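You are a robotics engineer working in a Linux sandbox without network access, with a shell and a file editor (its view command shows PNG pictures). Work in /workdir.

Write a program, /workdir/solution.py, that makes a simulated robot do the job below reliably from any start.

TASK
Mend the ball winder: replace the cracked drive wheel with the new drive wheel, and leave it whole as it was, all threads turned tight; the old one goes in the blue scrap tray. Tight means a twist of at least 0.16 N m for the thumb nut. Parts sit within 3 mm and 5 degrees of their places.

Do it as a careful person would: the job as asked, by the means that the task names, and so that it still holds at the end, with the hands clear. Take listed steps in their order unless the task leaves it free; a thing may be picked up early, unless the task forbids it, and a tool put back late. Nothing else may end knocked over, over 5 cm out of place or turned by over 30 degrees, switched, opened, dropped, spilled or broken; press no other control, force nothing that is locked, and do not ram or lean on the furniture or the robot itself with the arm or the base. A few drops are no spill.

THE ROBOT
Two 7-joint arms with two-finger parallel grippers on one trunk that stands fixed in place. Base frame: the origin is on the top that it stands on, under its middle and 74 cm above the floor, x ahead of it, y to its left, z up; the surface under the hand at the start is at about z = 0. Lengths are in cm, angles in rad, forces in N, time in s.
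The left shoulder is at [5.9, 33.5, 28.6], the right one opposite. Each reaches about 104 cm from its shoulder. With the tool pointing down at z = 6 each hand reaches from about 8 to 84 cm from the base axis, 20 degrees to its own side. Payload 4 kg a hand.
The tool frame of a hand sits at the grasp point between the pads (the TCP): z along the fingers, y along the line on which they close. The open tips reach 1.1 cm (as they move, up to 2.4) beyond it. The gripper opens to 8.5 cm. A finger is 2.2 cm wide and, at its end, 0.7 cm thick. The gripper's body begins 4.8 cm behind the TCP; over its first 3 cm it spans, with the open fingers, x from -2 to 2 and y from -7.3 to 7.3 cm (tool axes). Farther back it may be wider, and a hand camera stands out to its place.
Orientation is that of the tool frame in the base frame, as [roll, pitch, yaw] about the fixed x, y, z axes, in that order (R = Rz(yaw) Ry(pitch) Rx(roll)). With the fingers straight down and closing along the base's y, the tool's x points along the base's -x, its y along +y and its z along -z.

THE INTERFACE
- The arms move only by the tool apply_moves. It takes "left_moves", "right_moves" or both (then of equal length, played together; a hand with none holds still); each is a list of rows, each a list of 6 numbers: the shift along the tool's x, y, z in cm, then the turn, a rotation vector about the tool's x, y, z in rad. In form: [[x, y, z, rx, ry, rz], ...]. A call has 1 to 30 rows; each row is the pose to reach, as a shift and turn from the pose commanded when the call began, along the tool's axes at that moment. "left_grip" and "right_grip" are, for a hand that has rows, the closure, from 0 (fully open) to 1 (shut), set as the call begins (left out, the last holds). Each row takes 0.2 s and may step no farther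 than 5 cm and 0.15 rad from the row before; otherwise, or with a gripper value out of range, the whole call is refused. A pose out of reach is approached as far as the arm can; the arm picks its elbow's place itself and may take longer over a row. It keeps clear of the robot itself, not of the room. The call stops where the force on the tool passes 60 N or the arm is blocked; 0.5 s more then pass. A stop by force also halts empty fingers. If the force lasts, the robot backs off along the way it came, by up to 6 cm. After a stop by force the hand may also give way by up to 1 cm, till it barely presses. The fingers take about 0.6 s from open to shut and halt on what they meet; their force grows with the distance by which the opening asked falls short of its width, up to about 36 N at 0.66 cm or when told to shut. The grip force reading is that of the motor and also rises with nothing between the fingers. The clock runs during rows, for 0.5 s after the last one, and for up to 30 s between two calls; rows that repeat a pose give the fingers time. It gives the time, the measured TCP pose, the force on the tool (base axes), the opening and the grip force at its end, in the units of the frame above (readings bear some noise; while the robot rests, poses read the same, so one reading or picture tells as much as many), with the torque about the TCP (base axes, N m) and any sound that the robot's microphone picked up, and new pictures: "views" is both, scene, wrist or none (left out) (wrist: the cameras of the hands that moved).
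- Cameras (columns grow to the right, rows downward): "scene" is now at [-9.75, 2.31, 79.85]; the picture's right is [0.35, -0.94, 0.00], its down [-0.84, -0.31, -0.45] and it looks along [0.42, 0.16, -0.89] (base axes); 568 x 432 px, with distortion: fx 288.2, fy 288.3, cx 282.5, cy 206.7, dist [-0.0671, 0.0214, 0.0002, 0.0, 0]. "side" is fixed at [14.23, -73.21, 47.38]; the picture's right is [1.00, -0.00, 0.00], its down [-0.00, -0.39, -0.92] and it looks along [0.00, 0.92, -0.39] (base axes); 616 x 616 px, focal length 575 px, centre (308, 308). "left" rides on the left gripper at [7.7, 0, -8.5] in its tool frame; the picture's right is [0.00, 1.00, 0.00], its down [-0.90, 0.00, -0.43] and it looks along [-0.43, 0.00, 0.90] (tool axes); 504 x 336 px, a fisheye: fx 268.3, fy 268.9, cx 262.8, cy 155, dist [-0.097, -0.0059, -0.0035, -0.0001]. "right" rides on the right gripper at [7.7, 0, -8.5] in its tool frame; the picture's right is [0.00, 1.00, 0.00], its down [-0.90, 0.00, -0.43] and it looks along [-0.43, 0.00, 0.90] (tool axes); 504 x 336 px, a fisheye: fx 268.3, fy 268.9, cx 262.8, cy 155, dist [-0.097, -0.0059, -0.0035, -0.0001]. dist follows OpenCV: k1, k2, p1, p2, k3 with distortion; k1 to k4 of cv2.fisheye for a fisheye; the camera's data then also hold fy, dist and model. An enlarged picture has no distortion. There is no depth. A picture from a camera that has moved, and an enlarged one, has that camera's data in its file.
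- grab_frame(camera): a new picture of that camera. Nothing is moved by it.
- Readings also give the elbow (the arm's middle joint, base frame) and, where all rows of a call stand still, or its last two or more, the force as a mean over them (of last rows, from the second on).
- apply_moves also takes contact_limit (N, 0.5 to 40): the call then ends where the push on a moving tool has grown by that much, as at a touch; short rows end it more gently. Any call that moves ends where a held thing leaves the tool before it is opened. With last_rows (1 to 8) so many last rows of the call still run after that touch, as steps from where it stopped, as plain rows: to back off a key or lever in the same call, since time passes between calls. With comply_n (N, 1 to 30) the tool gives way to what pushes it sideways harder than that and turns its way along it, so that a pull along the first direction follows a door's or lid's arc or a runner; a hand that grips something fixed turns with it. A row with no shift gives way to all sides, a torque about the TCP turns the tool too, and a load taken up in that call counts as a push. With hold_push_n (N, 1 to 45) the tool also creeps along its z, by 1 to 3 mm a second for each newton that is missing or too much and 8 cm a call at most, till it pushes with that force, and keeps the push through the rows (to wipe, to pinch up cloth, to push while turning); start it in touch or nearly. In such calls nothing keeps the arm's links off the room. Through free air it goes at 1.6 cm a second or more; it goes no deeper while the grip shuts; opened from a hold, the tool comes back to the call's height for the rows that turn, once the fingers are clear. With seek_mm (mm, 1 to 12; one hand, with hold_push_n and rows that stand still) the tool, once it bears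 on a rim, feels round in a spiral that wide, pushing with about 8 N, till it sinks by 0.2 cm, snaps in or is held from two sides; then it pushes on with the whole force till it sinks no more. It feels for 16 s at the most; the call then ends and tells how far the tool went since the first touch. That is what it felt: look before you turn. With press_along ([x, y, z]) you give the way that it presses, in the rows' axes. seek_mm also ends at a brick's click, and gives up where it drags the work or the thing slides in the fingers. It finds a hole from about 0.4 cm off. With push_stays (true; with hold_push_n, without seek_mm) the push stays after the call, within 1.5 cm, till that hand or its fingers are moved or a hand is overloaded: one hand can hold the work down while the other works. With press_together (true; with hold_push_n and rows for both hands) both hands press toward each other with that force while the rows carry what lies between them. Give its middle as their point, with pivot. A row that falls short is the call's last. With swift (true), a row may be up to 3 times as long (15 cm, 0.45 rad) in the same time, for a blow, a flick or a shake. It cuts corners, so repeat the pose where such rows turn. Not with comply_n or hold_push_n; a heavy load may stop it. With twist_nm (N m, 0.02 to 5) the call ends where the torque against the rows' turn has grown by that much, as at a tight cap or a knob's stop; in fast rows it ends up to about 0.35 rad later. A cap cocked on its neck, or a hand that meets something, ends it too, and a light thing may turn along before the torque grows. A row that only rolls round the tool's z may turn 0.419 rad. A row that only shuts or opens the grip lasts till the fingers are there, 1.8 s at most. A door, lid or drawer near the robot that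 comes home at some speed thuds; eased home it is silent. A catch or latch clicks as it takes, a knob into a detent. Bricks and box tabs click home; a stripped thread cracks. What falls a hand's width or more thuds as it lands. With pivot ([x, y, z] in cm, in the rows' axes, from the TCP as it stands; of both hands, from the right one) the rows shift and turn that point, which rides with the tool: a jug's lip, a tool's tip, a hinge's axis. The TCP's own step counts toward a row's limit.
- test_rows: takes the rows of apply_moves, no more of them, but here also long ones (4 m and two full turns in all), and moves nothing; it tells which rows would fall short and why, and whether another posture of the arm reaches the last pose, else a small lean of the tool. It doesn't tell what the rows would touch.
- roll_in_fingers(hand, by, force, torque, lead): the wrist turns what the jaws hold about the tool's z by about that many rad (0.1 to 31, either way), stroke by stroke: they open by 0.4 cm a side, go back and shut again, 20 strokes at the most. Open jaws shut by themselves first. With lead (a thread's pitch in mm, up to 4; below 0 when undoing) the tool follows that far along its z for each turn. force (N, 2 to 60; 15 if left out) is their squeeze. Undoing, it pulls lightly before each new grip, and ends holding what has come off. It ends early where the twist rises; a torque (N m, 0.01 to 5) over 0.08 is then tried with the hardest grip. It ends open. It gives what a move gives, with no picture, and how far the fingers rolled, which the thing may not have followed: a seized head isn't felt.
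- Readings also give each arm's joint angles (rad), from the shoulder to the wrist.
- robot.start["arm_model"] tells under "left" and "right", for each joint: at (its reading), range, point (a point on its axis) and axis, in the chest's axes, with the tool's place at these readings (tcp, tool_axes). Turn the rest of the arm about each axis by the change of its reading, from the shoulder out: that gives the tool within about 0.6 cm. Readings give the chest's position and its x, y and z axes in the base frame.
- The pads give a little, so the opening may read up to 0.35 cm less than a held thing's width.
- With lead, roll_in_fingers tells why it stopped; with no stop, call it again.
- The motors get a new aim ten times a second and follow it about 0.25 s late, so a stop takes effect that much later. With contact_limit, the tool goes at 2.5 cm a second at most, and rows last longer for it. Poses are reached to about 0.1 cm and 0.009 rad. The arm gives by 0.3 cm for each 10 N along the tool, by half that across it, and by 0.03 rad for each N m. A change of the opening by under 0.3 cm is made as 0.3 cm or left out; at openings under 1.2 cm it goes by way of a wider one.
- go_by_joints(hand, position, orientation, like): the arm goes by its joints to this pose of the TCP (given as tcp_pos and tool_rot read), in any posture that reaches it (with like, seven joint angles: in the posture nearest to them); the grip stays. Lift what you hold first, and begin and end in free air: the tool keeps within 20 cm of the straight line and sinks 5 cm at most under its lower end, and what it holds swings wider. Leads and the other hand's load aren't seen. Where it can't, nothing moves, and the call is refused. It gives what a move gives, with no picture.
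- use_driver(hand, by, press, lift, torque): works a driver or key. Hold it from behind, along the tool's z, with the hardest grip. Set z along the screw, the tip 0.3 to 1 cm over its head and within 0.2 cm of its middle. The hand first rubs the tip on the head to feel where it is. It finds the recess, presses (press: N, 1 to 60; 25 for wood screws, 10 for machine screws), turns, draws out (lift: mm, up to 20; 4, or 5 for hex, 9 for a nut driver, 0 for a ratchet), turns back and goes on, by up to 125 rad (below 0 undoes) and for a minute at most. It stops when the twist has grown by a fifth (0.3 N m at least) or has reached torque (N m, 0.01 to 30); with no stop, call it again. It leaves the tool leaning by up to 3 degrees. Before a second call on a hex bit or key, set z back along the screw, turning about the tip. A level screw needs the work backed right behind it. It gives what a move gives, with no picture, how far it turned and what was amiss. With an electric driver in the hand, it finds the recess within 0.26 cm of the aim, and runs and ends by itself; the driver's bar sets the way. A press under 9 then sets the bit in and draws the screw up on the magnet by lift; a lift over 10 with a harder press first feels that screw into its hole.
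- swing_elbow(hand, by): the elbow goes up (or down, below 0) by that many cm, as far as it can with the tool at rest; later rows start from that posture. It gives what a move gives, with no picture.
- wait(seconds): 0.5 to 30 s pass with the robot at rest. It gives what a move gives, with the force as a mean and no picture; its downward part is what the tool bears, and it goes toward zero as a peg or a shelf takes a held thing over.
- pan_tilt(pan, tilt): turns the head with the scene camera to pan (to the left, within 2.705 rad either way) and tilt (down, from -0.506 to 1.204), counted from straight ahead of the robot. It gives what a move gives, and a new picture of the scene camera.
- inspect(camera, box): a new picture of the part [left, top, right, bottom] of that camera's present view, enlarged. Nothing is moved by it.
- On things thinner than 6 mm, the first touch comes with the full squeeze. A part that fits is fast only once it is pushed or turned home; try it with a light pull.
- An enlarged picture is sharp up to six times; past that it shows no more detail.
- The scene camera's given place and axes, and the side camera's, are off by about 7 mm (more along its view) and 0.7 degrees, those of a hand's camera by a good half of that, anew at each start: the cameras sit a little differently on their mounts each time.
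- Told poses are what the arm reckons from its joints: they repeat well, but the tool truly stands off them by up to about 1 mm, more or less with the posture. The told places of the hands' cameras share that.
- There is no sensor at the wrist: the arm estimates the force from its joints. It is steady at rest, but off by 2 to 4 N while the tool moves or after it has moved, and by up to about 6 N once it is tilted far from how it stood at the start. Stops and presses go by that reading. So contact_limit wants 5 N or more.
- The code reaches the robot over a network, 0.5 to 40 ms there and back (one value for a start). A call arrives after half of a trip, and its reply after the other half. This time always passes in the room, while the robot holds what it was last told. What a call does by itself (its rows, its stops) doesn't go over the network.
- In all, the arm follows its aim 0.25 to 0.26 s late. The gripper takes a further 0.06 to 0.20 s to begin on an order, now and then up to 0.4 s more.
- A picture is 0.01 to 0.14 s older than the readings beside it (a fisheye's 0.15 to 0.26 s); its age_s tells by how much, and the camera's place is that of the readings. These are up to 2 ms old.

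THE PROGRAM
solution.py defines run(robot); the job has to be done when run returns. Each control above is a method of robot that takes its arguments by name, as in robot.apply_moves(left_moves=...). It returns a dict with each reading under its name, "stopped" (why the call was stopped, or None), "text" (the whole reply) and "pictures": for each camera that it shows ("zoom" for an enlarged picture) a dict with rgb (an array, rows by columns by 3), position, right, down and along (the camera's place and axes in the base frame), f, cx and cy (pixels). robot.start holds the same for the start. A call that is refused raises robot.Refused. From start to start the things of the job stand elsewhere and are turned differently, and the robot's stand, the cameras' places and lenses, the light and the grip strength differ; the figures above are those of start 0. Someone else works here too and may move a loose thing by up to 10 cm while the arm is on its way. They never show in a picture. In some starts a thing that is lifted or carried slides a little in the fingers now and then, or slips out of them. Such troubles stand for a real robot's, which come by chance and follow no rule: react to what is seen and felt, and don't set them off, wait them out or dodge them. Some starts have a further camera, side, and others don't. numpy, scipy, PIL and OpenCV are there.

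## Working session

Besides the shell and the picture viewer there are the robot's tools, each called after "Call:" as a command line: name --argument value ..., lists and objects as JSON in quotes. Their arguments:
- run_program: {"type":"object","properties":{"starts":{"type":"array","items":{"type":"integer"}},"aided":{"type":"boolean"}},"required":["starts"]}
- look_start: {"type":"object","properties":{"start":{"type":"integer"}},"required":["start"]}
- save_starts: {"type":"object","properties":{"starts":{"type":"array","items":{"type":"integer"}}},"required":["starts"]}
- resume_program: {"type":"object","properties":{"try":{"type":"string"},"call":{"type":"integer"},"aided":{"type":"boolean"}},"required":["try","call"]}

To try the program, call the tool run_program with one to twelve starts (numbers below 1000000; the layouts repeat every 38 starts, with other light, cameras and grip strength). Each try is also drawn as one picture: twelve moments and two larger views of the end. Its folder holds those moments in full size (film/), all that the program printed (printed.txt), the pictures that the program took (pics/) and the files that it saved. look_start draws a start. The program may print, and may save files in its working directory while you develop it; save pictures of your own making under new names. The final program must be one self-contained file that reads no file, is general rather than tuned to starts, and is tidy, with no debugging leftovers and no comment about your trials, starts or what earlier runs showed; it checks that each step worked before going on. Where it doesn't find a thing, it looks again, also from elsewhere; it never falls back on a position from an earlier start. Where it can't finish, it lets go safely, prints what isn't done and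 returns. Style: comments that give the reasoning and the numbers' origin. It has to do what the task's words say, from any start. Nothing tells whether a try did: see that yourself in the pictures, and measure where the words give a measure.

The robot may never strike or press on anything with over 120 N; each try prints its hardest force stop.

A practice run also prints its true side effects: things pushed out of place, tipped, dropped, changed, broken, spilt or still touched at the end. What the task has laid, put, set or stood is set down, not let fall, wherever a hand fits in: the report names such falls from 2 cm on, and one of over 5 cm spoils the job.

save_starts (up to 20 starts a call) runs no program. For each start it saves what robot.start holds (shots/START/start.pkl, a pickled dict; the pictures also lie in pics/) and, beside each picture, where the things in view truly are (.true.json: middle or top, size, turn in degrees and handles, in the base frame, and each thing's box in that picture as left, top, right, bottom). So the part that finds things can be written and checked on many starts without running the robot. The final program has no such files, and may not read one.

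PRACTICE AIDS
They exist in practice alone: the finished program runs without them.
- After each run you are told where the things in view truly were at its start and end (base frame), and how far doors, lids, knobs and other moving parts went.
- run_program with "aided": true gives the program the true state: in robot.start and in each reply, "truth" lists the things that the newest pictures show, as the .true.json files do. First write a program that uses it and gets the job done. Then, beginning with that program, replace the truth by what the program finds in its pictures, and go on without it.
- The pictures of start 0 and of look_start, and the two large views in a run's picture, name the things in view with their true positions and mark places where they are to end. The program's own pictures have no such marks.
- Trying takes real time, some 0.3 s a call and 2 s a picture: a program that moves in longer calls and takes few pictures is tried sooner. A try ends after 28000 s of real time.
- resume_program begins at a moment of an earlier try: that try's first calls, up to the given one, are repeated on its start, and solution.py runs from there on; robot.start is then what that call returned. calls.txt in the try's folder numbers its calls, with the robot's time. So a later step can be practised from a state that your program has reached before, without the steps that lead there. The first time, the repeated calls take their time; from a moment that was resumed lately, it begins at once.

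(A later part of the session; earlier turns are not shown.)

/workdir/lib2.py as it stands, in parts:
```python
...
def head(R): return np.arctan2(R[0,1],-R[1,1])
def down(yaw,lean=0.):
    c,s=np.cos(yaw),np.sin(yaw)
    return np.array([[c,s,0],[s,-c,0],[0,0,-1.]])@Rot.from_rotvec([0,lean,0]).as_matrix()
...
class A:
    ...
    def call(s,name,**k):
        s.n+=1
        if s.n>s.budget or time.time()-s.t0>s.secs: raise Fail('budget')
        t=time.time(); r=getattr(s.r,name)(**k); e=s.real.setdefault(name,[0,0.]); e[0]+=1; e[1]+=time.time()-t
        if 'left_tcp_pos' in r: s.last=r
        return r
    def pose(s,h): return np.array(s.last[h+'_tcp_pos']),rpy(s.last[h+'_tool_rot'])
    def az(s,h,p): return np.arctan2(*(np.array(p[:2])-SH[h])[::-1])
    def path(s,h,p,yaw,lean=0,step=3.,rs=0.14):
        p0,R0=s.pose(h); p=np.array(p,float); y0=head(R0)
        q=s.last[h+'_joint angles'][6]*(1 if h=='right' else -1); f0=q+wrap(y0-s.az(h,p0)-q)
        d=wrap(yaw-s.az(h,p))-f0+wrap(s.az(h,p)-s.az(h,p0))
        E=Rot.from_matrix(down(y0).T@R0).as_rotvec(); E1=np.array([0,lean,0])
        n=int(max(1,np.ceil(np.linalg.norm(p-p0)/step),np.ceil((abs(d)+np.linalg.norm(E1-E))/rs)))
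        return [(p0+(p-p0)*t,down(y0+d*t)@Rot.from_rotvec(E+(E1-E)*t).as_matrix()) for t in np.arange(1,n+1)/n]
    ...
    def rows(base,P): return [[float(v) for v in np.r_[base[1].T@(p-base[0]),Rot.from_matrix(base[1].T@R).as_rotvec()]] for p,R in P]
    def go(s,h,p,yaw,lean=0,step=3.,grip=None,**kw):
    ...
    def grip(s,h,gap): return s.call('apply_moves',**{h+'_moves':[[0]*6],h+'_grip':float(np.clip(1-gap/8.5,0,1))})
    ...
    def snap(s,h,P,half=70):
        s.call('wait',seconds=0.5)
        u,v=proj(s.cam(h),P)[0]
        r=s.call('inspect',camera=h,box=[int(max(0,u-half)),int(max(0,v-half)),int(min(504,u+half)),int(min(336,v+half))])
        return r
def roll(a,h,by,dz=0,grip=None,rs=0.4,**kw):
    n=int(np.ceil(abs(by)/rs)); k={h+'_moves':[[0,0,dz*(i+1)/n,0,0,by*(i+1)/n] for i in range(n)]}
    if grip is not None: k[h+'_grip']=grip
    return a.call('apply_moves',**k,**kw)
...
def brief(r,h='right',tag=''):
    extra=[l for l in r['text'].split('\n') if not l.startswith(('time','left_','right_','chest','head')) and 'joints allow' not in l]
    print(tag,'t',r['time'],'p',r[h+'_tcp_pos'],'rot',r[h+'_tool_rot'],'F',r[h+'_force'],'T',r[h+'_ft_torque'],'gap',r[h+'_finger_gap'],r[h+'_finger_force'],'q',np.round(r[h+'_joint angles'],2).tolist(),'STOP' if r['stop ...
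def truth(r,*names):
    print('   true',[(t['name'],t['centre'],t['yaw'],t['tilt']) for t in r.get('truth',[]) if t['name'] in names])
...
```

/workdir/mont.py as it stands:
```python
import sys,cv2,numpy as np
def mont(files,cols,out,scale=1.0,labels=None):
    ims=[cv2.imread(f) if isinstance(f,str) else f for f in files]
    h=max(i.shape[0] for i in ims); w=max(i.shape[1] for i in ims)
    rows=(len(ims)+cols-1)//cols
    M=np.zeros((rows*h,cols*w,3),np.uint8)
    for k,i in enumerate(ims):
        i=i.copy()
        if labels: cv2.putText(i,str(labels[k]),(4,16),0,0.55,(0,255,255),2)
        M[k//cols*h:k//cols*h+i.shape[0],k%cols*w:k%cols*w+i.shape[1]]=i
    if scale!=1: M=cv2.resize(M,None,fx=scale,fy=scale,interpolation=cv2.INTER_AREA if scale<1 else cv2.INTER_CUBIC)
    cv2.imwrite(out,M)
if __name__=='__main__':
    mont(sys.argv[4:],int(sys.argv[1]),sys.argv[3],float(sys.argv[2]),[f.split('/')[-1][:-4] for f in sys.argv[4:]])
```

```bash
cd /workdir; d=$(ls -d runs/* | tail -1); cat $d/printed.txt | cut -c1-250
```

```text
   true [('ball winder base', [21.0, 12.1, 6.9], -41.0, 0), ('crank', [27.3, 6.7, 6.6], -41.0, 0), ('thumb nut', [25.3, 8.3, 7.3], -40.0, 0)]
T0 [-0.05, 0.1, -0.16]
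33.1 -0.09 [-1.9, -2.2, 2.0] 2.325 9.15 []
33.3 0.05 [-1.0, -1.5, 0.9] 2.126 9.15 []
33.5 -0.07 [-3.0, -3.3, 1.4] 1.919 9.15 []
33.7 0.01 [-1.8, -0.2, 1.3] 1.723 9.14 []
33.9 0.0 [-1.9, -1.2, 0.2] 1.522 9.14 []
34.1 -0.06 [-1.6, 1.5, 1.3] 1.327 9.14 []
34.3 -0.02 [-3.0, -1.5, 2.1] 1.126 9.13 []
34.5 0.0 [-1.4, -0.6, 2.0] 0.924 9.13 []
34.7 -0.03 [-4.3, -0.4, -0.3] 0.726 9.13 []
34.9 -0.03 [-1.1, 0.0, 1.1] 0.526 9.12 []
35.1 -0.02 [-2.3, -0.2, 0.0] 0.326 9.12 []
35.3 0.01 [-2.2, -1.3, 1.3] 0.124 9.11 []
35.5 -0.05 [-2.3, -1.7, 1.8] -0.077 9.11 []
35.7 -0.13 [-3.2, -1.1, 0.5] -0.272 9.11 []
T open [-0.06, -0.2, -0.12]
   true [('ball winder base', [21.0, 12.1, 6.9], -41.0, 0), ('crank', [27.3, 6.7, 6.6], -41.0, 0), ('thumb nut', [25.3, 8.3, 7.3], 159.0, 0)]
T0 [-0.2, 0.25, -0.04]
35.9 0.03 [-1.2, -3.8, 1.9] 2.323 9.17 []
36.1 -0.16 [-0.5, -3.4, 3.0] 2.126 9.17 []
36.3 -0.05 [-1.8, -3.9, 1.1] 1.927 9.17 []
36.5 -0.07 [-1.0, -4.3, 0.8] 1.728 9.15 []
36.7 0.02 [-1.2, -4.0, 1.6] 1.524 9.15 []
36.9 0.0 [-1.9, -3.4, 0.2] 1.325 9.14 []
37.1 -0.01 [0.3, -3.1, -0.7] 1.124 9.14 []
37.3 -0.11 [-2.4, -3.4, 2.0] 0.925 9.13 []
37.5 -0.01 [-2.3, -3.8, 1.9] 0.725 9.13 []
37.7 0.1 [-1.8, -0.8, -0.4] 0.53 9.12 []
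37.9 0.06 [-1.8, -0.3, 1.7] 0.335 9.12 []
38.1 0.44 [-0.6, -0.8, -0.4] 0.142 9.11 []
38.3 0.31 [3.8, 0.0, 0.6] -0.068 9.06 []
38.5 0.23 [1.2, -2.6, 0.0] -0.271 9.06 []
T open [0.09, -0.12, -0.08]
   true [('ball winder base', [21.0, 12.1, 6.9], -41.0, 0), ('crank', [27.3, 6.7, 6.6], -41.0, 0), ('thumb nut', [25.3, 8.3, 7.2], 32.0, 0)]
T0 [-0.04, 0.14, -0.07]
38.7 0.48 [-1.4, -2.0, 0.3] 2.332 9.1 []
38.9 0.15 [-1.3, 0.3, 0.5] 2.126 9.06 []
39.1 -0.05 [-3.3, -0.1, -0.1] 1.924 9.06 []
39.3 0.32 [-1.6, -1.1, 0.8] 1.733 9.07 []
39.5 0.43 [-2.5, -0.5, 0.0] 1.536 9.08 []
39.7 0.18 [-2.2, 0.9, 1.4] 1.332 9.07 []
39.9 -0.12 [-2.1, 1.2, 0.8] 1.119 9.07 []
40.1 0.23 [1.0, 1.0, -2.4] 0.936 9.09 []
40.3 0.4 [-0.2, -1.2, -2.0] 0.733 9.07 []
40.5 0.11 [1.8, -0.5, -2.2] 0.527 9.06 []
40.7 -0.01 [-0.5, -1.2, -2.0] 0.321 9.06 []
40.9 0.28 [1.4, -2.2, -2.7] 0.134 9.11 []
41.1 0.39 [3.3, -5.7, -0.1] -0.066 9.08 []
41.3 0.29 [0.6, -6.9, -0.3] -0.272 9.08 []
T open [0.07, 0.13, -0.08]
   true [('ball winder base', [20.8, 12.0, 6.9], -43.0, 0), ('crank', [27.0, 6.4, 6.6], -42.0, 0), ('thumb nut', [25.0, 8.1, 7.2], 31.0, 0)]
real {'apply_moves': [77, 169.55088329315186], 'wait': [4, 2.4846255779266357], 'grab_frame': [1, 0.54768967628479], 'inspect': [4, 2.0201220512390137]} 174.6528000831604
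```

```bash
cd /workdir; cat lib2.py > solution.py; cat >> solution.py <<'E'
def main(a):
    a.secs=1500; a.budget=400
    h='right'; X=[25.38,8.57]; az=a.az(h,X)
    a.grip(h,3.9); roll(a,h,-2.1)
    for i in range(6):
        a.grip(h,0)
        r=roll(a,h,4.4,dz=4.4*0.125/6.283)
        a.grip(h,3.9); roll(a,h,-4.4 if i<5 else -3.0)
    truth(a.snap(h,[*X,8],70),'thumb nut','ball winder base','crank')
    r=a.call('roll_in_fingers',hand=h,by=12,lead=1.25,torque=0.25,force=20); brief(r); print(r['stopped'])
    truth(a.snap(h,[*X,8],70),'thumb nut','ball winder base','crank')
    r=a.grip(h,0); print('T0',r[h+'_ft_torque'])
    for i in range(10):
        r=roll(a,h,0.03)
        print(r[h+'_ft_torque'][2],r[h+'_force'],round(head(a.pose(h)[1]),3),r[h+'_tcp_pos'][2])
        if i%3==2: truth(a.snap(h,[*X,8],70),'thumb nut','ball winder base'); print(a.last[h+'_ft_torque'])
    r=a.grip(h,3.9); print('T open',r[h+'_ft_torque']); truth(a.snap(h,[*X,8],70),'thumb nut','ball winder base','crank')
    a.go(h,[*X,20],head(a.pose(h)[1]))
    for z in (7,9,14):
      for x,y in ((15,-2),(13,-10),(13,10),(10,0),(5,-20)):
        out=''
        for d in range(0,360,30):
            P=a.path(h,[25,y,z],np.radians(d),step=100,rs=1.5)+[(np.array([x,y,z]),down(np.radians(d)))]
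            t=a.call('test_rows',right_moves=a.rows(a.pose(h),P))['text']
            out+='.' if 'short' not in t else 'X'
            if 'short' in t and z==7 and d%90==0: print('    ',d,t[:150])
        print(z,x,y,out)
    print(t)
E
```

```text
(no output)
```

Call:
resume_program --try "009_start0" --call 253 --aided true

```text
start 0: the program ran to its end; ended at 449 s after 233 calls; force stops 0; side effects: none; picture: runs/011_start0/film.png
truly, at the start (base frame, cm): ball winder base middle [21.0, 12.3, 6.9], turned -40.0 degrees; drive wheel middle [14.3, -16.3, 1.4], turned 150.0 degrees; crank middle [27.4, 6.8, 6.6], turned -40.0 degrees; collar middle [25.4, 8.5, 6.1], turned -40.0 degrees; thumb nut middle [25.4, 8.5, 7.2], turned -40.0 degrees; cracked drive wheel middle [25.4, 8.5, 4.2], turned -40.0 degrees; blue scrap tray top [20.2, 35.0, 0.4], turned -90.0 degrees; wound wool ball middle [55.5, 60.0, 3.2], turned 10.0 degrees; wound wool ball middle [46.5, 43.0, 3.2], turned -40.0 degrees; wound wool ball middle [28.5, 58.0, 3.2], turned -90.0 degrees; leaflet middle [52.1, 5.0, 13.3], turned -84.0 degrees
truly, at the end (base frame, cm): ball winder base middle [21.0, 12.1, 6.9], turned -41.0 degrees; drive wheel middle [25.3, 8.4, 4.2], turned 140.0 degrees; crank middle [27.3, 6.7, 6.6], turned -40.0 degrees; collar middle [25.3, 8.4, 6.1], turned -41.0 degrees; thumb nut middle [25.3, 8.4, 7.2], turned 32.0 degrees; cracked drive wheel middle [20.3, 35.0, 1.8], turned 5.0 degrees; blue scrap tray top [20.2, 35.0, 0.4], turned -90.0 degrees; leaflet middle [52.1, 5.0, 13.3], turned -84.0 degrees; scrap tray middle [20.2, 35.0, 1.0], turned -90.0 degrees; wound wool ball middle [28.5, 58.0, 3.2], turned -90.0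 degrees; wound wool ball middle [46.5, 43.0, 3.2], turned -40.0 degrees; wound wool ball middle [55.5, 60.0, 3.2], turned 10.0 degrees
he torque asked for
   true [('ball winder base', [21.0, 12.1, 6.9], -41.0, 0), ('crank', [27.3, 6.7, 6.6], -40.0, 0), ('thumb nut', [25.3, 8.4, 7.2], 41.0, 0)]
T0 [0.21, -0.14, -0.1]
0.21 [0.6, -0.2, 0.6] 0.739 9.12
0.24 [-0.4, 0.4, 0.1] 0.705 9.12
0.17 [0.2, -0.4, 0.6] 0.679 9.12
   true [('ball winder base', [21.0, 12.1, 6.9], -41.0, 0), ('thumb nut', [25.3, 8.4, 7.2], 36.0, 0)]
[0.2, -0.05, 0.17]
0.2 [0.7, -1.1, 1.3] 0.648 9.12
0.14 [0.5, -1.1, 0.6] 0.614 9.12
0.27 [0.4, -0.4, 0.0] 0.588 9.11
   true [('ball winder base', [21.0, 12.1, 6.9], -41.0, 0), ('thumb nut', [25.3, 8.4, 7.2], 32.0, 0)]
[0.04, 0.04, 0.18]
0.27 [2.4, -0.7, -0.5] 0.56 9.09
0.17 [1.6, 0.1, 0.9] 0.527 9.08
0.14 [1.0, 1.3, 0.8] 0.499 9.07
   true [('ball winder base', [21.0, 12.1, 6.9], -41.0, 0), ('thumb nut', [25.3, 8.4, 7.2], 32.0, 0)]
[-0.13, 0.31, 0.15]
0.02 [0.4, 0.8, 1.0] 0.463 9.07
T open [-0.11, 0.01, -0.08]
   true [('ball winder base', [21.0, 12.1, 6.9], -41.0, 0), ('crank', [27.3, 6.7, 6.6], -40.0, 0), ('thumb nut', [25.3, 8.4, 7.2], 32.0, 0)]
7 15 -2 ............
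7 13 -10 ............
7 13 10 .......X....
7 10 0 ............
     0 right hand would fall short: row 2 (row 2: joint 4 at its end (1 is at the shoulder); short by 18.6 cm and 0.0 rad; no clear posture reaches the last 
     90 right hand would fall short: row 2 (row 2: joint 4 at its end (1 is at the shoulder); short by 18.6 cm and 0.0 rad; no clear posture reaches the last 
     180 right hand would fall short: row 3 (row 3: joint 4 at its end (1 is at the shoulder); short by 18.3 cm and 0.0 rad; no clear posture reaches the last 
     270 right hand would fall short: row 3 (row 3: joint 4 at its end (1 is at the shoulder); short by 19.4 cm and 0.0 rad; no clear posture reaches the last 
7 5 -20 XXXXXXXXXXXX
9 15 -2 ............
9 13 -10 ............
9 13 10 .......X....
9 10 0 ............
9 5 -20 XXXXXXXXXXXX
14 15 -2 ............
14 13 -10 ............
14 13 10 .......X....
14 10 0 ............
14 5 -20 XXXXXXXXXXXX
right hand would fall short: row 2 (row 2: joint 4 at its end (1 is at the shoulder); short by 12.2 cm and 0.0 rad; no clear posture reaches the last pose from here; it does with the tool turned by [-0.122, -0.227, 0.0] rad about the base axes)
real {'apply_moves': [39, 104.07661008834839], 'wait': [6, 7.986364364624023], 'grab_frame': [1, 0.44257402420043945], 'inspect': [6, 2.852015733718872], 'roll_in_fingers': [1, 40.90767216682434], 'test_rows': [180, 20.51846718788147]} 177.05914163589478
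```

```bash
cd /workdir; d=$(ls -d runs/* | tail -1); cat $d/printed.txt | cut -c1-420
```

```text
   true [('ball winder base', [21.0, 12.1, 6.9], -41.0, 0), ('crank', [27.3, 6.8, 6.6], -40.0, 0), ('thumb nut', [25.3, 8.4, 7.3], -23.0, 0)]
 t 429.3 p [25.27, 8.47, 9.11] rot [3.141, 0.011, 0.759] F [-1.4, -1.1, -0.4] T [0.21, -0.17, -0.11] gap 4.49 0.1 q [0.89, 0.65, -0.36, 1.75, 0.3, 0.8, -0.64] STOP ['fingers rolled: 4.869', 'strokes: 4', 'stopped: the twist at the wrist rose to the torque asked for']
the twist at the wrist rose to the torque asked for
   true [('ball winder base', [21.0, 12.1, 6.9], -41.0, 0), ('crank', [27.3, 6.7, 6.6], -40.0, 0), ('thumb nut', [25.3, 8.4, 7.2], 41.0, 0)]
T0 [0.21, -0.14, -0.1]
0.21 [0.6, -0.2, 0.6] 0.739 9.12
0.24 [-0.4, 0.4, 0.1] 0.705 9.12
0.17 [0.2, -0.4, 0.6] 0.679 9.12
   true [('ball winder base', [21.0, 12.1, 6.9], -41.0, 0), ('thumb nut', [25.3, 8.4, 7.2], 36.0, 0)]
[0.2, -0.05, 0.17]
0.2 [0.7, -1.1, 1.3] 0.648 9.12
0.14 [0.5, -1.1, 0.6] 0.614 9.12
0.27 [0.4, -0.4, 0.0] 0.588 9.11
   true [('ball winder base', [21.0, 12.1, 6.9], -41.0, 0), ('thumb nut', [25.3, 8.4, 7.2], 32.0, 0)]
[0.04, 0.04, 0.18]
0.27 [2.4, -0.7, -0.5] 0.56 9.09
0.17 [1.6, 0.1, 0.9] 0.527 9.08
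0.14 [1.0, 1.3, 0.8] 0.499 9.07
   true [('ball winder base', [21.0, 12.1, 6.9], -41.0, 0), ('thumb nut', [25.3, 8.4, 7.2], 32.0, 0)]
[-0.13, 0.31, 0.15]
0.02 [0.4, 0.8, 1.0] 0.463 9.07
T open [-0.11, 0.01, -0.08]
   true [('ball winder base', [21.0, 12.1, 6.9], -41.0, 0), ('crank', [27.3, 6.7, 6.6], -40.0, 0), ('thumb nut', [25.3, 8.4, 7.2], 32.0, 0)]
7 15 -2 ............
7 13 -10 ............
7 13 10 .......X....
7 10 0 ............
     0 right hand would fall short: row 2 (row 2: joint 4 at its end (1 is at the shoulder); short by 18.6 cm and 0.0 rad; no clear posture reaches the last 
     90 right hand would fall short: row 2 (row 2: joint 4 at its end (1 is at the shoulder); short by 18.6 cm and 0.0 rad; no clear posture reaches the last 
     180 right hand would fall short: row 3 (row 3: joint 4 at its end (1 is at the shoulder); short by 18.3 cm and 0.0 rad; no clear posture reaches the last 
     270 right hand would fall short: row 3 (row 3: joint 4 at its end (1 is at the shoulder); short by 19.4 cm and 0.0 rad; no clear posture reaches the last 
7 5 -20 XXXXXXXXXXXX
9 15 -2 ............
9 13 -10 ............
9 13 10 .......X....
9 10 0 ............
9 5 -20 XXXXXXXXXXXX
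14 15 -2 ............
14 13 -10 ............
14 13 10 .......X....
14 10 0 ............
14 5 -20 XXXXXXXXXXXX
right hand would fall short: row 2 (row 2: joint 4 at its end (1 is at the shoulder); short by 12.2 cm and 0.0 rad; no clear posture reaches the last pose from here; it does with the tool turned by [-0.122, -0.227, 0.0] rad about the base axes)
real {'apply_moves': [39, 104.07661008834839], 'wait': [6, 7.986364364624023], 'grab_frame': [1, 0.44257402420043945], 'inspect': [6, 2.852015733718872], 'roll_in_fingers': [1, 40.90767216682434], 'test_rows': [180, 20.51846718788147]} 177.05914163589478
```

```bash
cd /workdir; python3 -c "
from mont import *
S=[2,5,6,7,14,16]
mont([f'shots/{s}/pics/000_side.png' for s in S],3,'v/m1.png',0.9,S)
"; for s in 2 5 6 7 14 16; do cat shots/$s/pics/000_side.json; echo; done
```

```text
{"position": [-26.45, 39.47, 52.76], "right": [-0.7554, -0.6553, 0.0], "down": [-0.299, 0.3446, -0.8898], "along": [0.5831, -0.6722, -0.4563], "f": 637.5, "cx": 308.0, "cy": 308.0, "age_s": 0.076}
{"position": [75.53, -58.41, 48.13], "right": [0.777, 0.6295, 0.0], "down": [0.2169, -0.2677, -0.9388], "along": [-0.591, 0.7294, -0.3445], "f": 611.4, "cx": 308.0, "cy": 308.0, "age_s": 0.099}
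{"position": [-38.13, 51.74, 37.99], "right": [-0.7554, -0.6552, 0.0], "down": [-0.167, 0.1926, -0.967], "along": [0.6336, -0.7305, -0.2549], "f": 719.2, "cx": 308.0, "cy": 308.0, "age_s": 0.113}
{"position": [-70.62, -154.92, 77.82], "right": [0.8214, -0.5703, 0.0], "down": [-0.2004, -0.2887, -0.9362], "along": [0.5339, 0.769, -0.3515], "f": 846.2, "cx": 308.0, "cy": 308.0, "age_s": 0.112}
{"position": [99.41, 130.98, 82.8], "right": [-0.8115, 0.5844, 0.0], "down": [0.2513, 0.349, -0.9028], "along": [-0.5276, -0.7326, -0.4301], "f": 846.2, "cx": 308.0, "cy": 308.0, "age_s": 0.118}
{"position": [-10.1, -46.18, 41.02], "right": [0.939, -0.3438, 0.0], "down": [-0.0989, -0.27, -0.9578], "along": [0.3293, 0.8994, -0.2875], "f": 531.7, "cx": 308.0, "cy": 308.0, "age_s": 0.083}
```

View /workdir/v/m1.png

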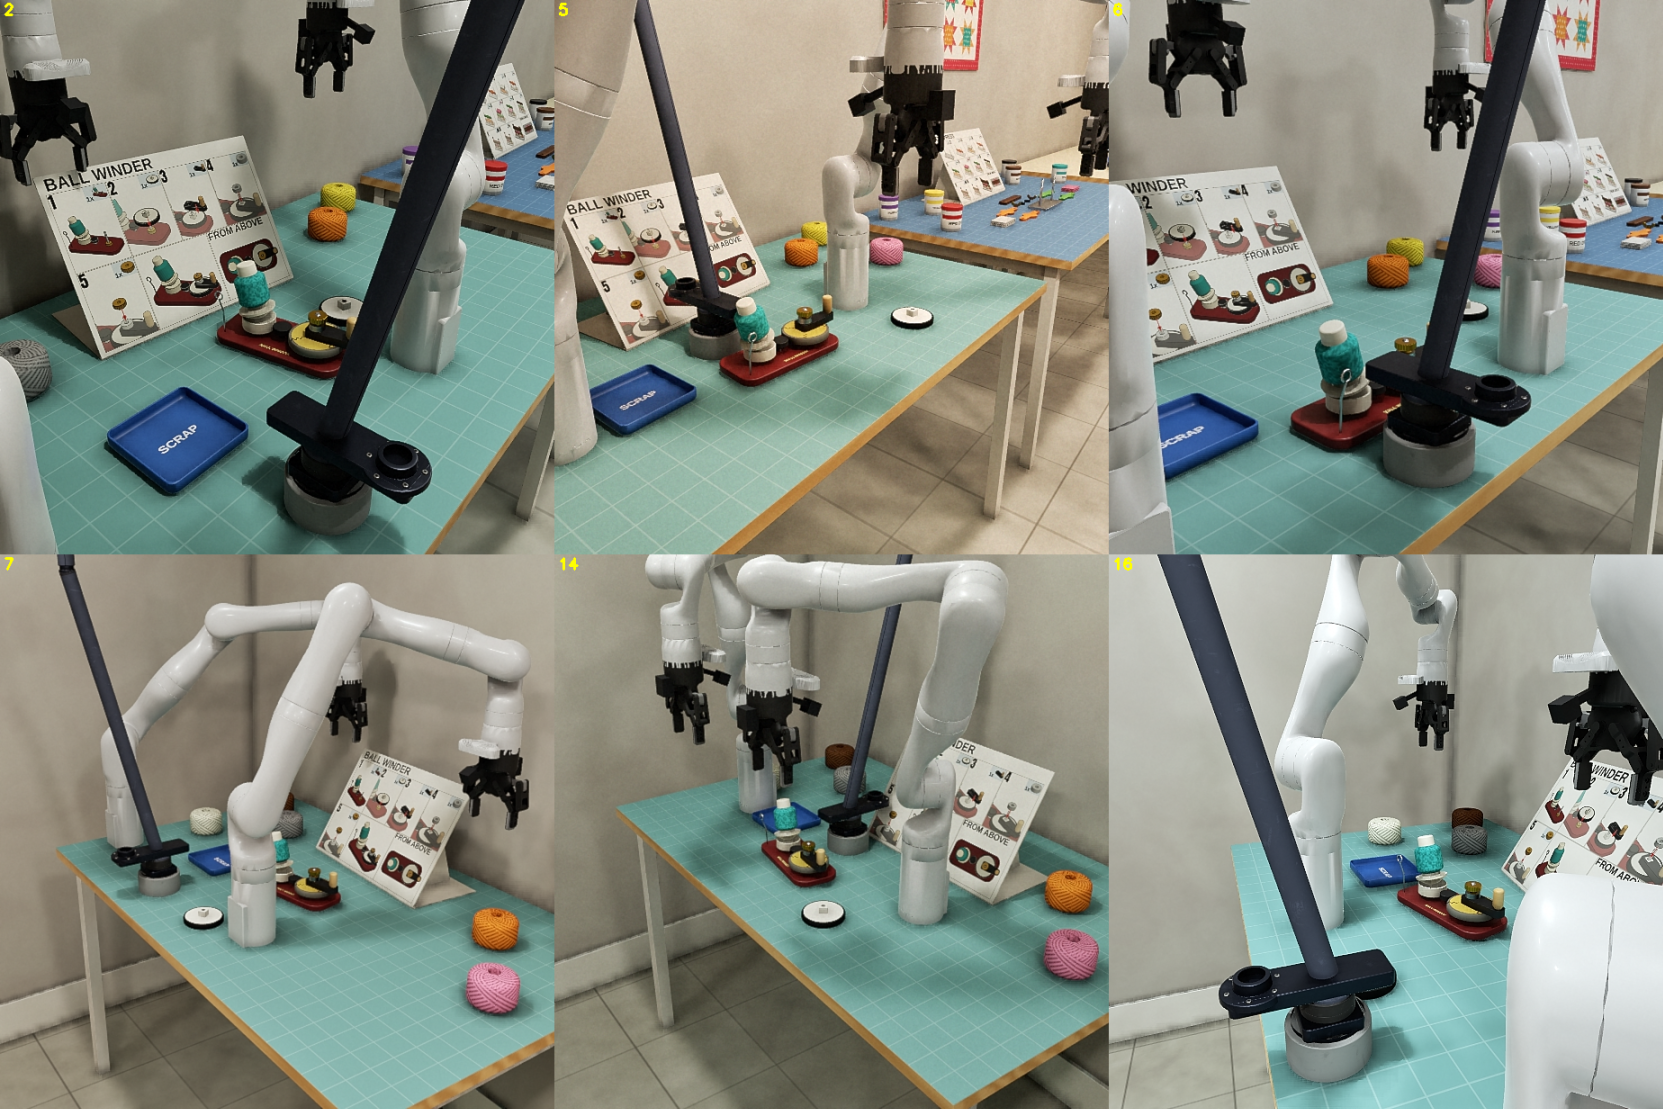

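```bash
cd /workdir; mkdir -p src; cat > src/a_vision.py <<'E'
import time

import cv2
import numpy as np
from scipy import ndimage
from scipy.optimize import least_squares
from scipy.spatial.transform import Rotation


# ---------------------------------------------------------------------------------------------
# Poses: 4 x 4 matrices, lengths in cm
# ---------------------------------------------------------------------------------------------

def wrap(angle, period=2 * np.pi):
    return (angle + period / 2) % period - period / 2


def pose_of(place=(0, 0, 0), turn=(0, 0, 0)):
    """The pose with this origin and this rotation vector."""
    pose = np.eye(4)
    pose[:3, :3] = cv2.Rodrigues(np.asarray(turn, float))[0]
    pose[:3, 3] = place
    return pose


def upright(x, y, z=0.0, yaw=0.0):
    return pose_of((x, y, z), (0, 0, yaw))


def moved(pose, points):
    return np.asarray(points, float) @ pose[:3, :3].T + pose[:3, 3]


def shifted(pose, shift):
    """The same pose, shifted along the base axes."""
    return pose_of(shift) @ pose


def raised(pose, height):
    return shifted(pose, (0, 0, height))


def yaw_of(pose):
    return np.arctan2(pose[1, 0], pose[0, 0])


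def tilt_of(pose):
    return np.arccos(np.clip(pose[2, 2], -1, 1))


def turn_of(pose):
    return Rotation.from_matrix(pose[:3, :3]).as_rotvec()


inverse = np.linalg.inv


# ---------------------------------------------------------------------------------------------
# Shapes: the edges that a camera can see, and the convex prisms that can hide them
# ---------------------------------------------------------------------------------------------

def circle(radius, x=0.0, y=0.0, corners=24):
    angle = np.arange(corners) * 2 * np.pi / corners
    return np.c_[x + radius * np.cos(angle), y + radius * np.sin(angle)]


def box(x0, x1, y0, y1, rounding=0.0):
    """A rectangle's outline, anticlockwise."""
    if not rounding:
        return np.array([[x1, y1], [x0, y1], [x0, y0], [x1, y0]], float)
    arc = np.linspace(0, np.pi / 2, 7)
    middles = box(x0 + rounding, x1 - rounding, y0 + rounding, y1 - rounding)
    return np.vstack([middle + rounding * np.c_[np.cos(arc + i * np.pi / 2), np.sin(arc + i * np.pi / 2)]
                      for i, middle in enumerate(middles)])


def rim(outline, z, count):
    """`count` points with their tangents, evenly spread along an outline at height z."""
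    side = np.roll(outline, -1, axis=0) - outline
    length = np.linalg.norm(side, axis=1)
    end = np.cumsum(length)
    at = (np.arange(count) + 0.5) * end[-1] / count
    i = np.searchsorted(end, at)
    tangent = side[i] / length[i, None]
    point = outline[i] + tangent * (at - end[i] + length[i])[:, None]
    return np.c_[point, np.full(count, z), tangent, np.zeros(count)]


def ring(radius, z, count, x=0.0):
    return rim(circle(radius, x, corners=2 * count + 1), z, count)


class Shape:
    def __init__(self, rims, prisms):
        edges = np.vstack(rims) if rims else np.zeros((0, 6))
        self.points, self.tangents = edges[:, :3], edges[:, 3:]
        self.prisms = prisms  # each (outline, foot, top)
        self.faces = []       # of each prism: outward normals and their distances
        for outline, foot, top in prisms:
            side = np.roll(outline, -1, axis=0) - outline
            normal = np.c_[side[:, 1], -side[:, 0]] / np.linalg.norm(side, axis=1)[:, None]
            self.faces.append((np.r_[np.c_[normal, np.zeros(len(normal))], [[0, 0, 1], [0, 0, -1]]],
                               np.r_[(normal * outline).sum(axis=1), top, -foot]))

    def hides(self, pose, points, eye):
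        """Which points this shape covers as seen from `eye`. A ray has to run 1.2 mm through a
        prism, so that the shape's own edges, which rays only graze, stay visible."""
        back = inverse(pose)
        start = moved(back, points)
        ray = moved(back, eye) - start
        hidden = np.zeros(len(start), bool)
        for normal, distance in self.faces:
            rate = ray @ normal.T
            rate[np.abs(rate) < 1e-9] = 1e-9
            meets = (distance - start @ normal.T) / rate
            enters = np.where(rate < 0, meets, 0).max(axis=1)
            leaves = np.where(rate > 0, meets, 1).min(axis=1)
            hidden |= (leaves - enters) * np.linalg.norm(ray, axis=1) > 0.12
        return hidden


# ---------------------------------------------------------------------------------------------
# Pictures, and fitting shapes to their edges
# ---------------------------------------------------------------------------------------------

class Picture:
    def __init__(self, data, correction=np.eye(4), blinds=()):
        self.data = data
        self.rgb = data["rgb"]
        self.blinds = list(blinds)  # (shape, pose) of what stood before the lens, such as fingers
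        self.told = np.eye(4)
        axes = np.array([data["right"], data["down"], data["along"]], float).T
        self.told[:3, :3] = Rotation.from_matrix(axes).as_matrix()
        self.told[:3, 3] = data["position"]
        self.pose = self.told @ correction
        lab = cv2.cvtColor(self.rgb.astype(np.float32) / 255, cv2.COLOR_RGB2Lab)
        self.lab = cv2.GaussianBlur(lab, (0, 0), 0.8)

    @property
    def eye(self):
        return self.pose[:3, 3]

    def project(self, points, pose=None):
        return project(self.data, self.pose if pose is None else pose, points)

    def shows(self, pixels, margin=0):
        height, width = self.rgb.shape[:2]
        u, v = pixels[..., 0], pixels[..., 1]
        return (u >= margin) & (v >= margin) & (u <= width - 1 - margin) & (v <= height - 1 - margin)

    def sample(self, image, pixels):
        """Values of an image of this picture's size at an array of pixels of any shape."""
        flat = np.nan_to_num(pixels.reshape(-1, 2), nan=-1e4).astype(np.float32)
        count = len(flat)
        grid = np.resize(flat, (count // 1024 + 1, 1024, 2))  # remap wants sides under 32768
        values = cv2.remap(image, grid, None, cv2.INTER_LINEAR, borderMode=cv2.BORDER_REPLICATE)
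        return values.reshape(-1, *image.shape[2:])[:count].reshape(pixels.shape[:-1] + image.shape[2:])

    def visible(self, shape, pose, others=()):
        points = moved(pose, shape.points)
        seen = self.shows(self.project(points), 3)
        for blind, place in [(shape, pose), *others, *self.blinds]:
            seen[seen] = ~blind.hides(place, points[seen], self.eye)
        return seen

    def across(self, points, tangents):
        """Where edge points fall in the picture, the edge's normal there, and pixels per cm."""
        pixel = self.project(points)
        run = self.project(points + 0.01 * tangents) - pixel
        normal = run[..., ::-1] * [1, -1] / np.maximum(np.linalg.norm(run, axis=-1), 1e-9)[..., None]
        return pixel, normal, self.data["f"] / np.linalg.norm(points - self.eye, axis=-1)

    def edges_near(self, points, tangents, reach):
        """The best colour edge within `reach` cm across each model edge point:
        its pixel, its normal, pixels per cm, and a trust from 0 to 1."""
        pixel, normal, scale = self.across(points, tangents)
        half = max(3, int(np.ceil(reach * np.median(scale))))
        step = np.arange(-half - 2, half + 3)
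        line = pixel[:, None] + step[:, None] * normal[:, None]
        aside = (normal[:, ::-1] * [1, -1])[:, None]
        profile = np.mean([self.sample(self.lab, line + k * aside) for k in (-1.5, 0, 1.5)], axis=0)
        slope = np.linalg.norm(profile[:, 2:] - profile[:, :-2], axis=2) / 2
        before, here, after = slope[:, :-2], slope[:, 1:-1], slope[:, 2:]
        step = step[2:-2]
        trust = np.where((here >= before) & (here > after), here ** 2 / (here ** 2 + FAINT_EDGE ** 2), 0)
        best = np.argmax(trust * np.exp(-(step / half) ** 2), axis=1)
        row = np.arange(len(best))
        a, b, c = before[row, best], here[row, best], after[row, best]
        offset = step[best] + np.clip(0.5 * (a - c) / np.minimum(a - 2 * b + c, -1e-6), -0.5, 0.5)
        return pixel + offset[:, None] * normal, normal, scale, trust[row, best]


FAINT_EDGE = 1.0  # Lab units per pixel: about three times the cameras' grain


def project(lens, pose, points):
    """Pixels of points for a pinhole, radial or fisheye lens; NaN where they lie out of its view."""
    local = (np.asarray(points, float) - pose[:3, 3]) @ pose[:3, :3]
    x, y, z = local[..., 0], local[..., 1], local[..., 2]
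    off = np.hypot(x, y) + 1e-12
    angle = np.arctan2(off, z)
    k = lens.get("dist")
    if lens.get("model") == "fisheye":
        radius = angle * (1 + angle ** 2 * (k[0] + angle ** 2 * (k[1] + angle ** 2 * (k[2] + angle ** 2 * k[3]))))
        radius = np.where(angle < 1.05, radius, np.nan)  # the image circle ends near 60 degrees
    else:
        radius = np.where(angle < 1.2, np.tan(angle), np.nan)
        if k is not None:
            radius = radius * (1 + radius ** 2 * (k[0] + radius ** 2 * (k[1] + radius ** 2 * k[4])))
    return np.stack([lens["f"] * x / off * radius + lens["cx"] - 0.5,
                     lens.get("fy", lens["f"]) * y / off * radius + lens["cy"] - 0.5], axis=-1)
E
cat > dev.py <<'E'
import json,cv2,numpy as np,glob
def load(f):
    d=json.load(open(f[:-4]+'.json')); d['rgb']=cv2.imread(f)[:,:,::-1].copy()
    return d
def draw(pic,things,k=1.5,others=()):
    im=cv2.resize(pic.rgb[:,:,::-1].copy(),None,fx=k,fy=k,interpolation=cv2.INTER_CUBIC)
    for i,(s,p) in enumerate(things):
        v=pic.visible(s,p,[t for j,t in enumerate(things) if j!=i]+list(others))
        P=s.points[v]@p[:3,:3].T+p[:3,3]
        for u in (pic.project(P)+0.5)*k-0.5: cv2.circle(im,(int(u[0]*16),int(u[1]*16)),20,(255,0,255),-1,cv2.LINE_AA,4)
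    return im
E
cat > dims.py <<'E'
exec(open('src/a_vision.py').read())
from dev import *
from mont import mont
D=dict(bx0=-17.0,bx1=5.3,bw=5.2,br=2.6,bz=1.6,ix=-6.3,ir=1.75,iz=4.2,wr=1.5,wz=2.8,az=8.15,ar=0.3,
  disc=4.05,tyre=4.5,tz=1.2,tb=0.2,hub=0.9,hole=0.43,nr=1.45,nh=0.42,cr=1.3,ch=0.43,sq=0.97,kx=5.7,kr=1.0,kz=4.2,cx0=-1.6,cx1=1.6,cw=1.6,ex=5.7,er=1.2)
def shapes(D):
    g=type('o',(),D)
    bo=box(g.bx0,g.bx1,-g.bw,g.bw,g.br)
    base=Shape([rim(bo,g.bz,160),ring(g.ir,g.iz,40,g.ix),ring(g.wr,g.wz,40),ring(g.ar,g.az,16)],
       [(bo,0,g.bz),(circle(g.ir,g.ix),2.8,g.iz),(circle(g.wr),0,g.wz),(circle(0.4),0,g.az),(circle(3.3,-11.3),0,13.8)])
    hb=box(-g.hub,g.hub,-g.hub,g.hub)
    wheel=Shape([ring(g.disc,1.4,90),ring(g.tyre,g.tz,60),ring(g.tyre,g.tb,60),rim(hb,2.8,32),rim(hb,1.4,32),ring(g.hole,2.8,16)],[(circle(4.5,corners=40),0,1.4),(hb,1.4,2.8)])
    a=np.linspace(-1.48,1.48,9)
    co=np.vstack([np.c_[g.ex+g.er*np.cos(a),g.er*np.sin(a)],[[g.cx1,g.cw]],box(g.cx0,g.cx1,-g.cw,g.cw,0.4)[7:21],[[g.cx1,-g.cw]]])
    sq=box(-g.sq,g.sq,-g.sq,g.sq)
    crank=Shape([rim(co,1.4,90),rim(co,0,60),rim(sq,1.4,32),ring(g.kr,g.kz,30,g.kx)],[(co,0,1.4),(circle(0.98,g.kx),1.4,4.2)])
    collar=Shape([ring(g.cr,0.9,48),ring(g.cr,0,36),ring(g.ch,0.9,24)],[(circle(1.3),0,0.9)])
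    nut=Shape([ring(g.nr,1.4,48),ring(g.nr,0.5,36),ring(g.nh,1.4,24)],[(circle(1.45),0.5,1.4),(circle(1.1),0,0.5)])
    return dict(base=base,wheel=wheel,crank=crank,collar=collar,nut=nut)
Z=dict(base=0,wheel=2.8,crank=4.2,collar=5.6,nut=6.5)
O=['base','wheel','crank','collar','nut']
V=[('007',13,5),('007',16,5),('007',20,5),('007',23,5),('008',135,2),('008',139,2),('008',171,1),('008',174,1),('009',212,2),('009',239,3),('009',261,4)]
L=[('008',96,'nut',30.0,-8.15,0),('008',113,'collar',35,-14,0),('008',130,'crank',31.02,-24,-40),('009',216,'crank',31.02,-24,-40),('009',243,'collar',35,-14,0),('009',265,'nut',30,-8.15,0),('008',178,'wheel',14.3,-16.3,150)]
pics=[Picture(load(f'runs/{v[0]}_start0/pics/{v[1]:03d}_zoom.png')) for v in V+L]
keys=list(D)
def scene(x,i,S):
    o=x[6+len(keys)+3*i:][:3]
    if i<len(V): return [(S[n],upright(25.4+o[0],8.5+o[1],Z[n],np.radians(-40)+o[2])) for n in O[:V[i][2]]]
    l=L[i-len(V)]; return [(S[l[2]],upright(l[3]+o[0],l[4]+o[1],0,np.radians(l[5])+o[2]))]
x=np.r_[np.zeros(6),list(D.values()),np.zeros(3*len(pics))]; x0=x.copy()
if __name__=='__main__':
  for it,reach in enumerate((0.45,0.35,0.3,0.2,0.15,0.1,0.08,0.06,0.06)):
    S=shapes(dict(zip(keys,x[6:]))); M=[]
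    for i,p in enumerate(pics):
        p.pose=p.told@pose_of(x[:3],x[3:6]); T=scene(x,i,S)
        for j,(s,ps) in enumerate(T):
            v=p.visible(s,ps,T[:j]+T[j+1:])
            if v.sum(): M.append((i,j,v,*p.edges_near(moved(ps,s.points[v]),s.tangents[v]@ps[:3,:3].T,reach)))
    sd=np.r_[[.4]*3,[.007]*3,[0.002 if it<2 else 0.15]*len(keys),np.tile([0.05,0.05,0.005],len(V)),np.tile([0.1,0.1,0.02],len(L))]
    def res(x):
        S=shapes(dict(zip(keys,x[6:]))); C=pose_of(x[:3],x[3:6]); out=[]; T=[scene(x,i,S) for i in range(len(pics))]
        for i,j,v,e,n,sc,w in M:
            s,ps=T[i][j]; r=((pics[i].project(moved(ps,s.points[v]),pics[i].told@C)-e)*n).sum(1)/sc
            k=reach/4; out.append(np.sign(r)*np.sqrt(np.log1p((r/k)**2))*w)
        return np.r_[np.concatenate(out),(x-x0)/sd]
    x=least_squares(res,x,x_scale=sd,max_nfev=8).x
  print('cam',x[:6].round(4)); print({k:round(float(v),3) for k,v in zip(keys,x[6:])}); print(x[6+len(keys):].reshape(-1,3).round(3))
  S=shapes(dict(zip(keys,x[6:])))
  ims=[draw(p,scene(x,i,S),1.25) for i,p in enumerate(pics)]
  mont([ims[i] for i in (0,1,4,7,9,10,11,13,17)],3,'v/m.png')
  np.save('x0.npy',x)
E
time python3 dims.py
```

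```text
cam [-0.1478  0.1153  0.374   0.0039  0.0125 -0.0026]
{'bx0': -17.41, 'bx1': 5.456, 'bw': 5.167, 'br': 3.003, 'bz': 1.511, 'ix': -6.246, 'ir': 1.585, 'iz': 3.861, 'wr': 1.364, 'wz': 2.566, 'az': 8.182, 'ar': 0.299, 'disc': 4.004, 'tyre': 4.424, 'tz': 1.626, 'tb': -0.061, 'hub': 0.89, 'hole': 0.492, 'nr': 1.398, 'nh': 0.415, 'cr': 1.293, 'ch': 0.44, 'sq': 0.97, 'kx': 5.771, 'kr': 0.886, 'kz': 4.512, 'cx0': -1.594, 'cx1': 1.931, 'cw': 1.592, 'ex': 5.825, 'er': 1.189}
[[-0.214  0.14  -0.001]
 [-0.144  0.177  0.004]
 [-0.075  0.129  0.003]
 [-0.1    0.043  0.   ]
 [-0.135 -0.007 -0.006]
 [-0.124  0.064 -0.004]
 [-0.112  0.031 -0.004]
 [-0.139  0.083 -0.002]
 [-0.078 -0.028 -0.003]
 [-0.127  0.031 -0.001]
 [-0.126  0.018 -0.002]
 [-0.032 -0.026  0.001]
 [-0.043 -0.027 -0.   ]
 [-0.08   0.004  0.009]
 [-0.062  0.009  0.008]
 [-0.031 -0.034 -0.   ]
 [-0.03  -0.02   0.001]
 [-0.043  0.135  0.047]]
real	0m42.991s
user	0m55.323s
sys	0m0.535s
```

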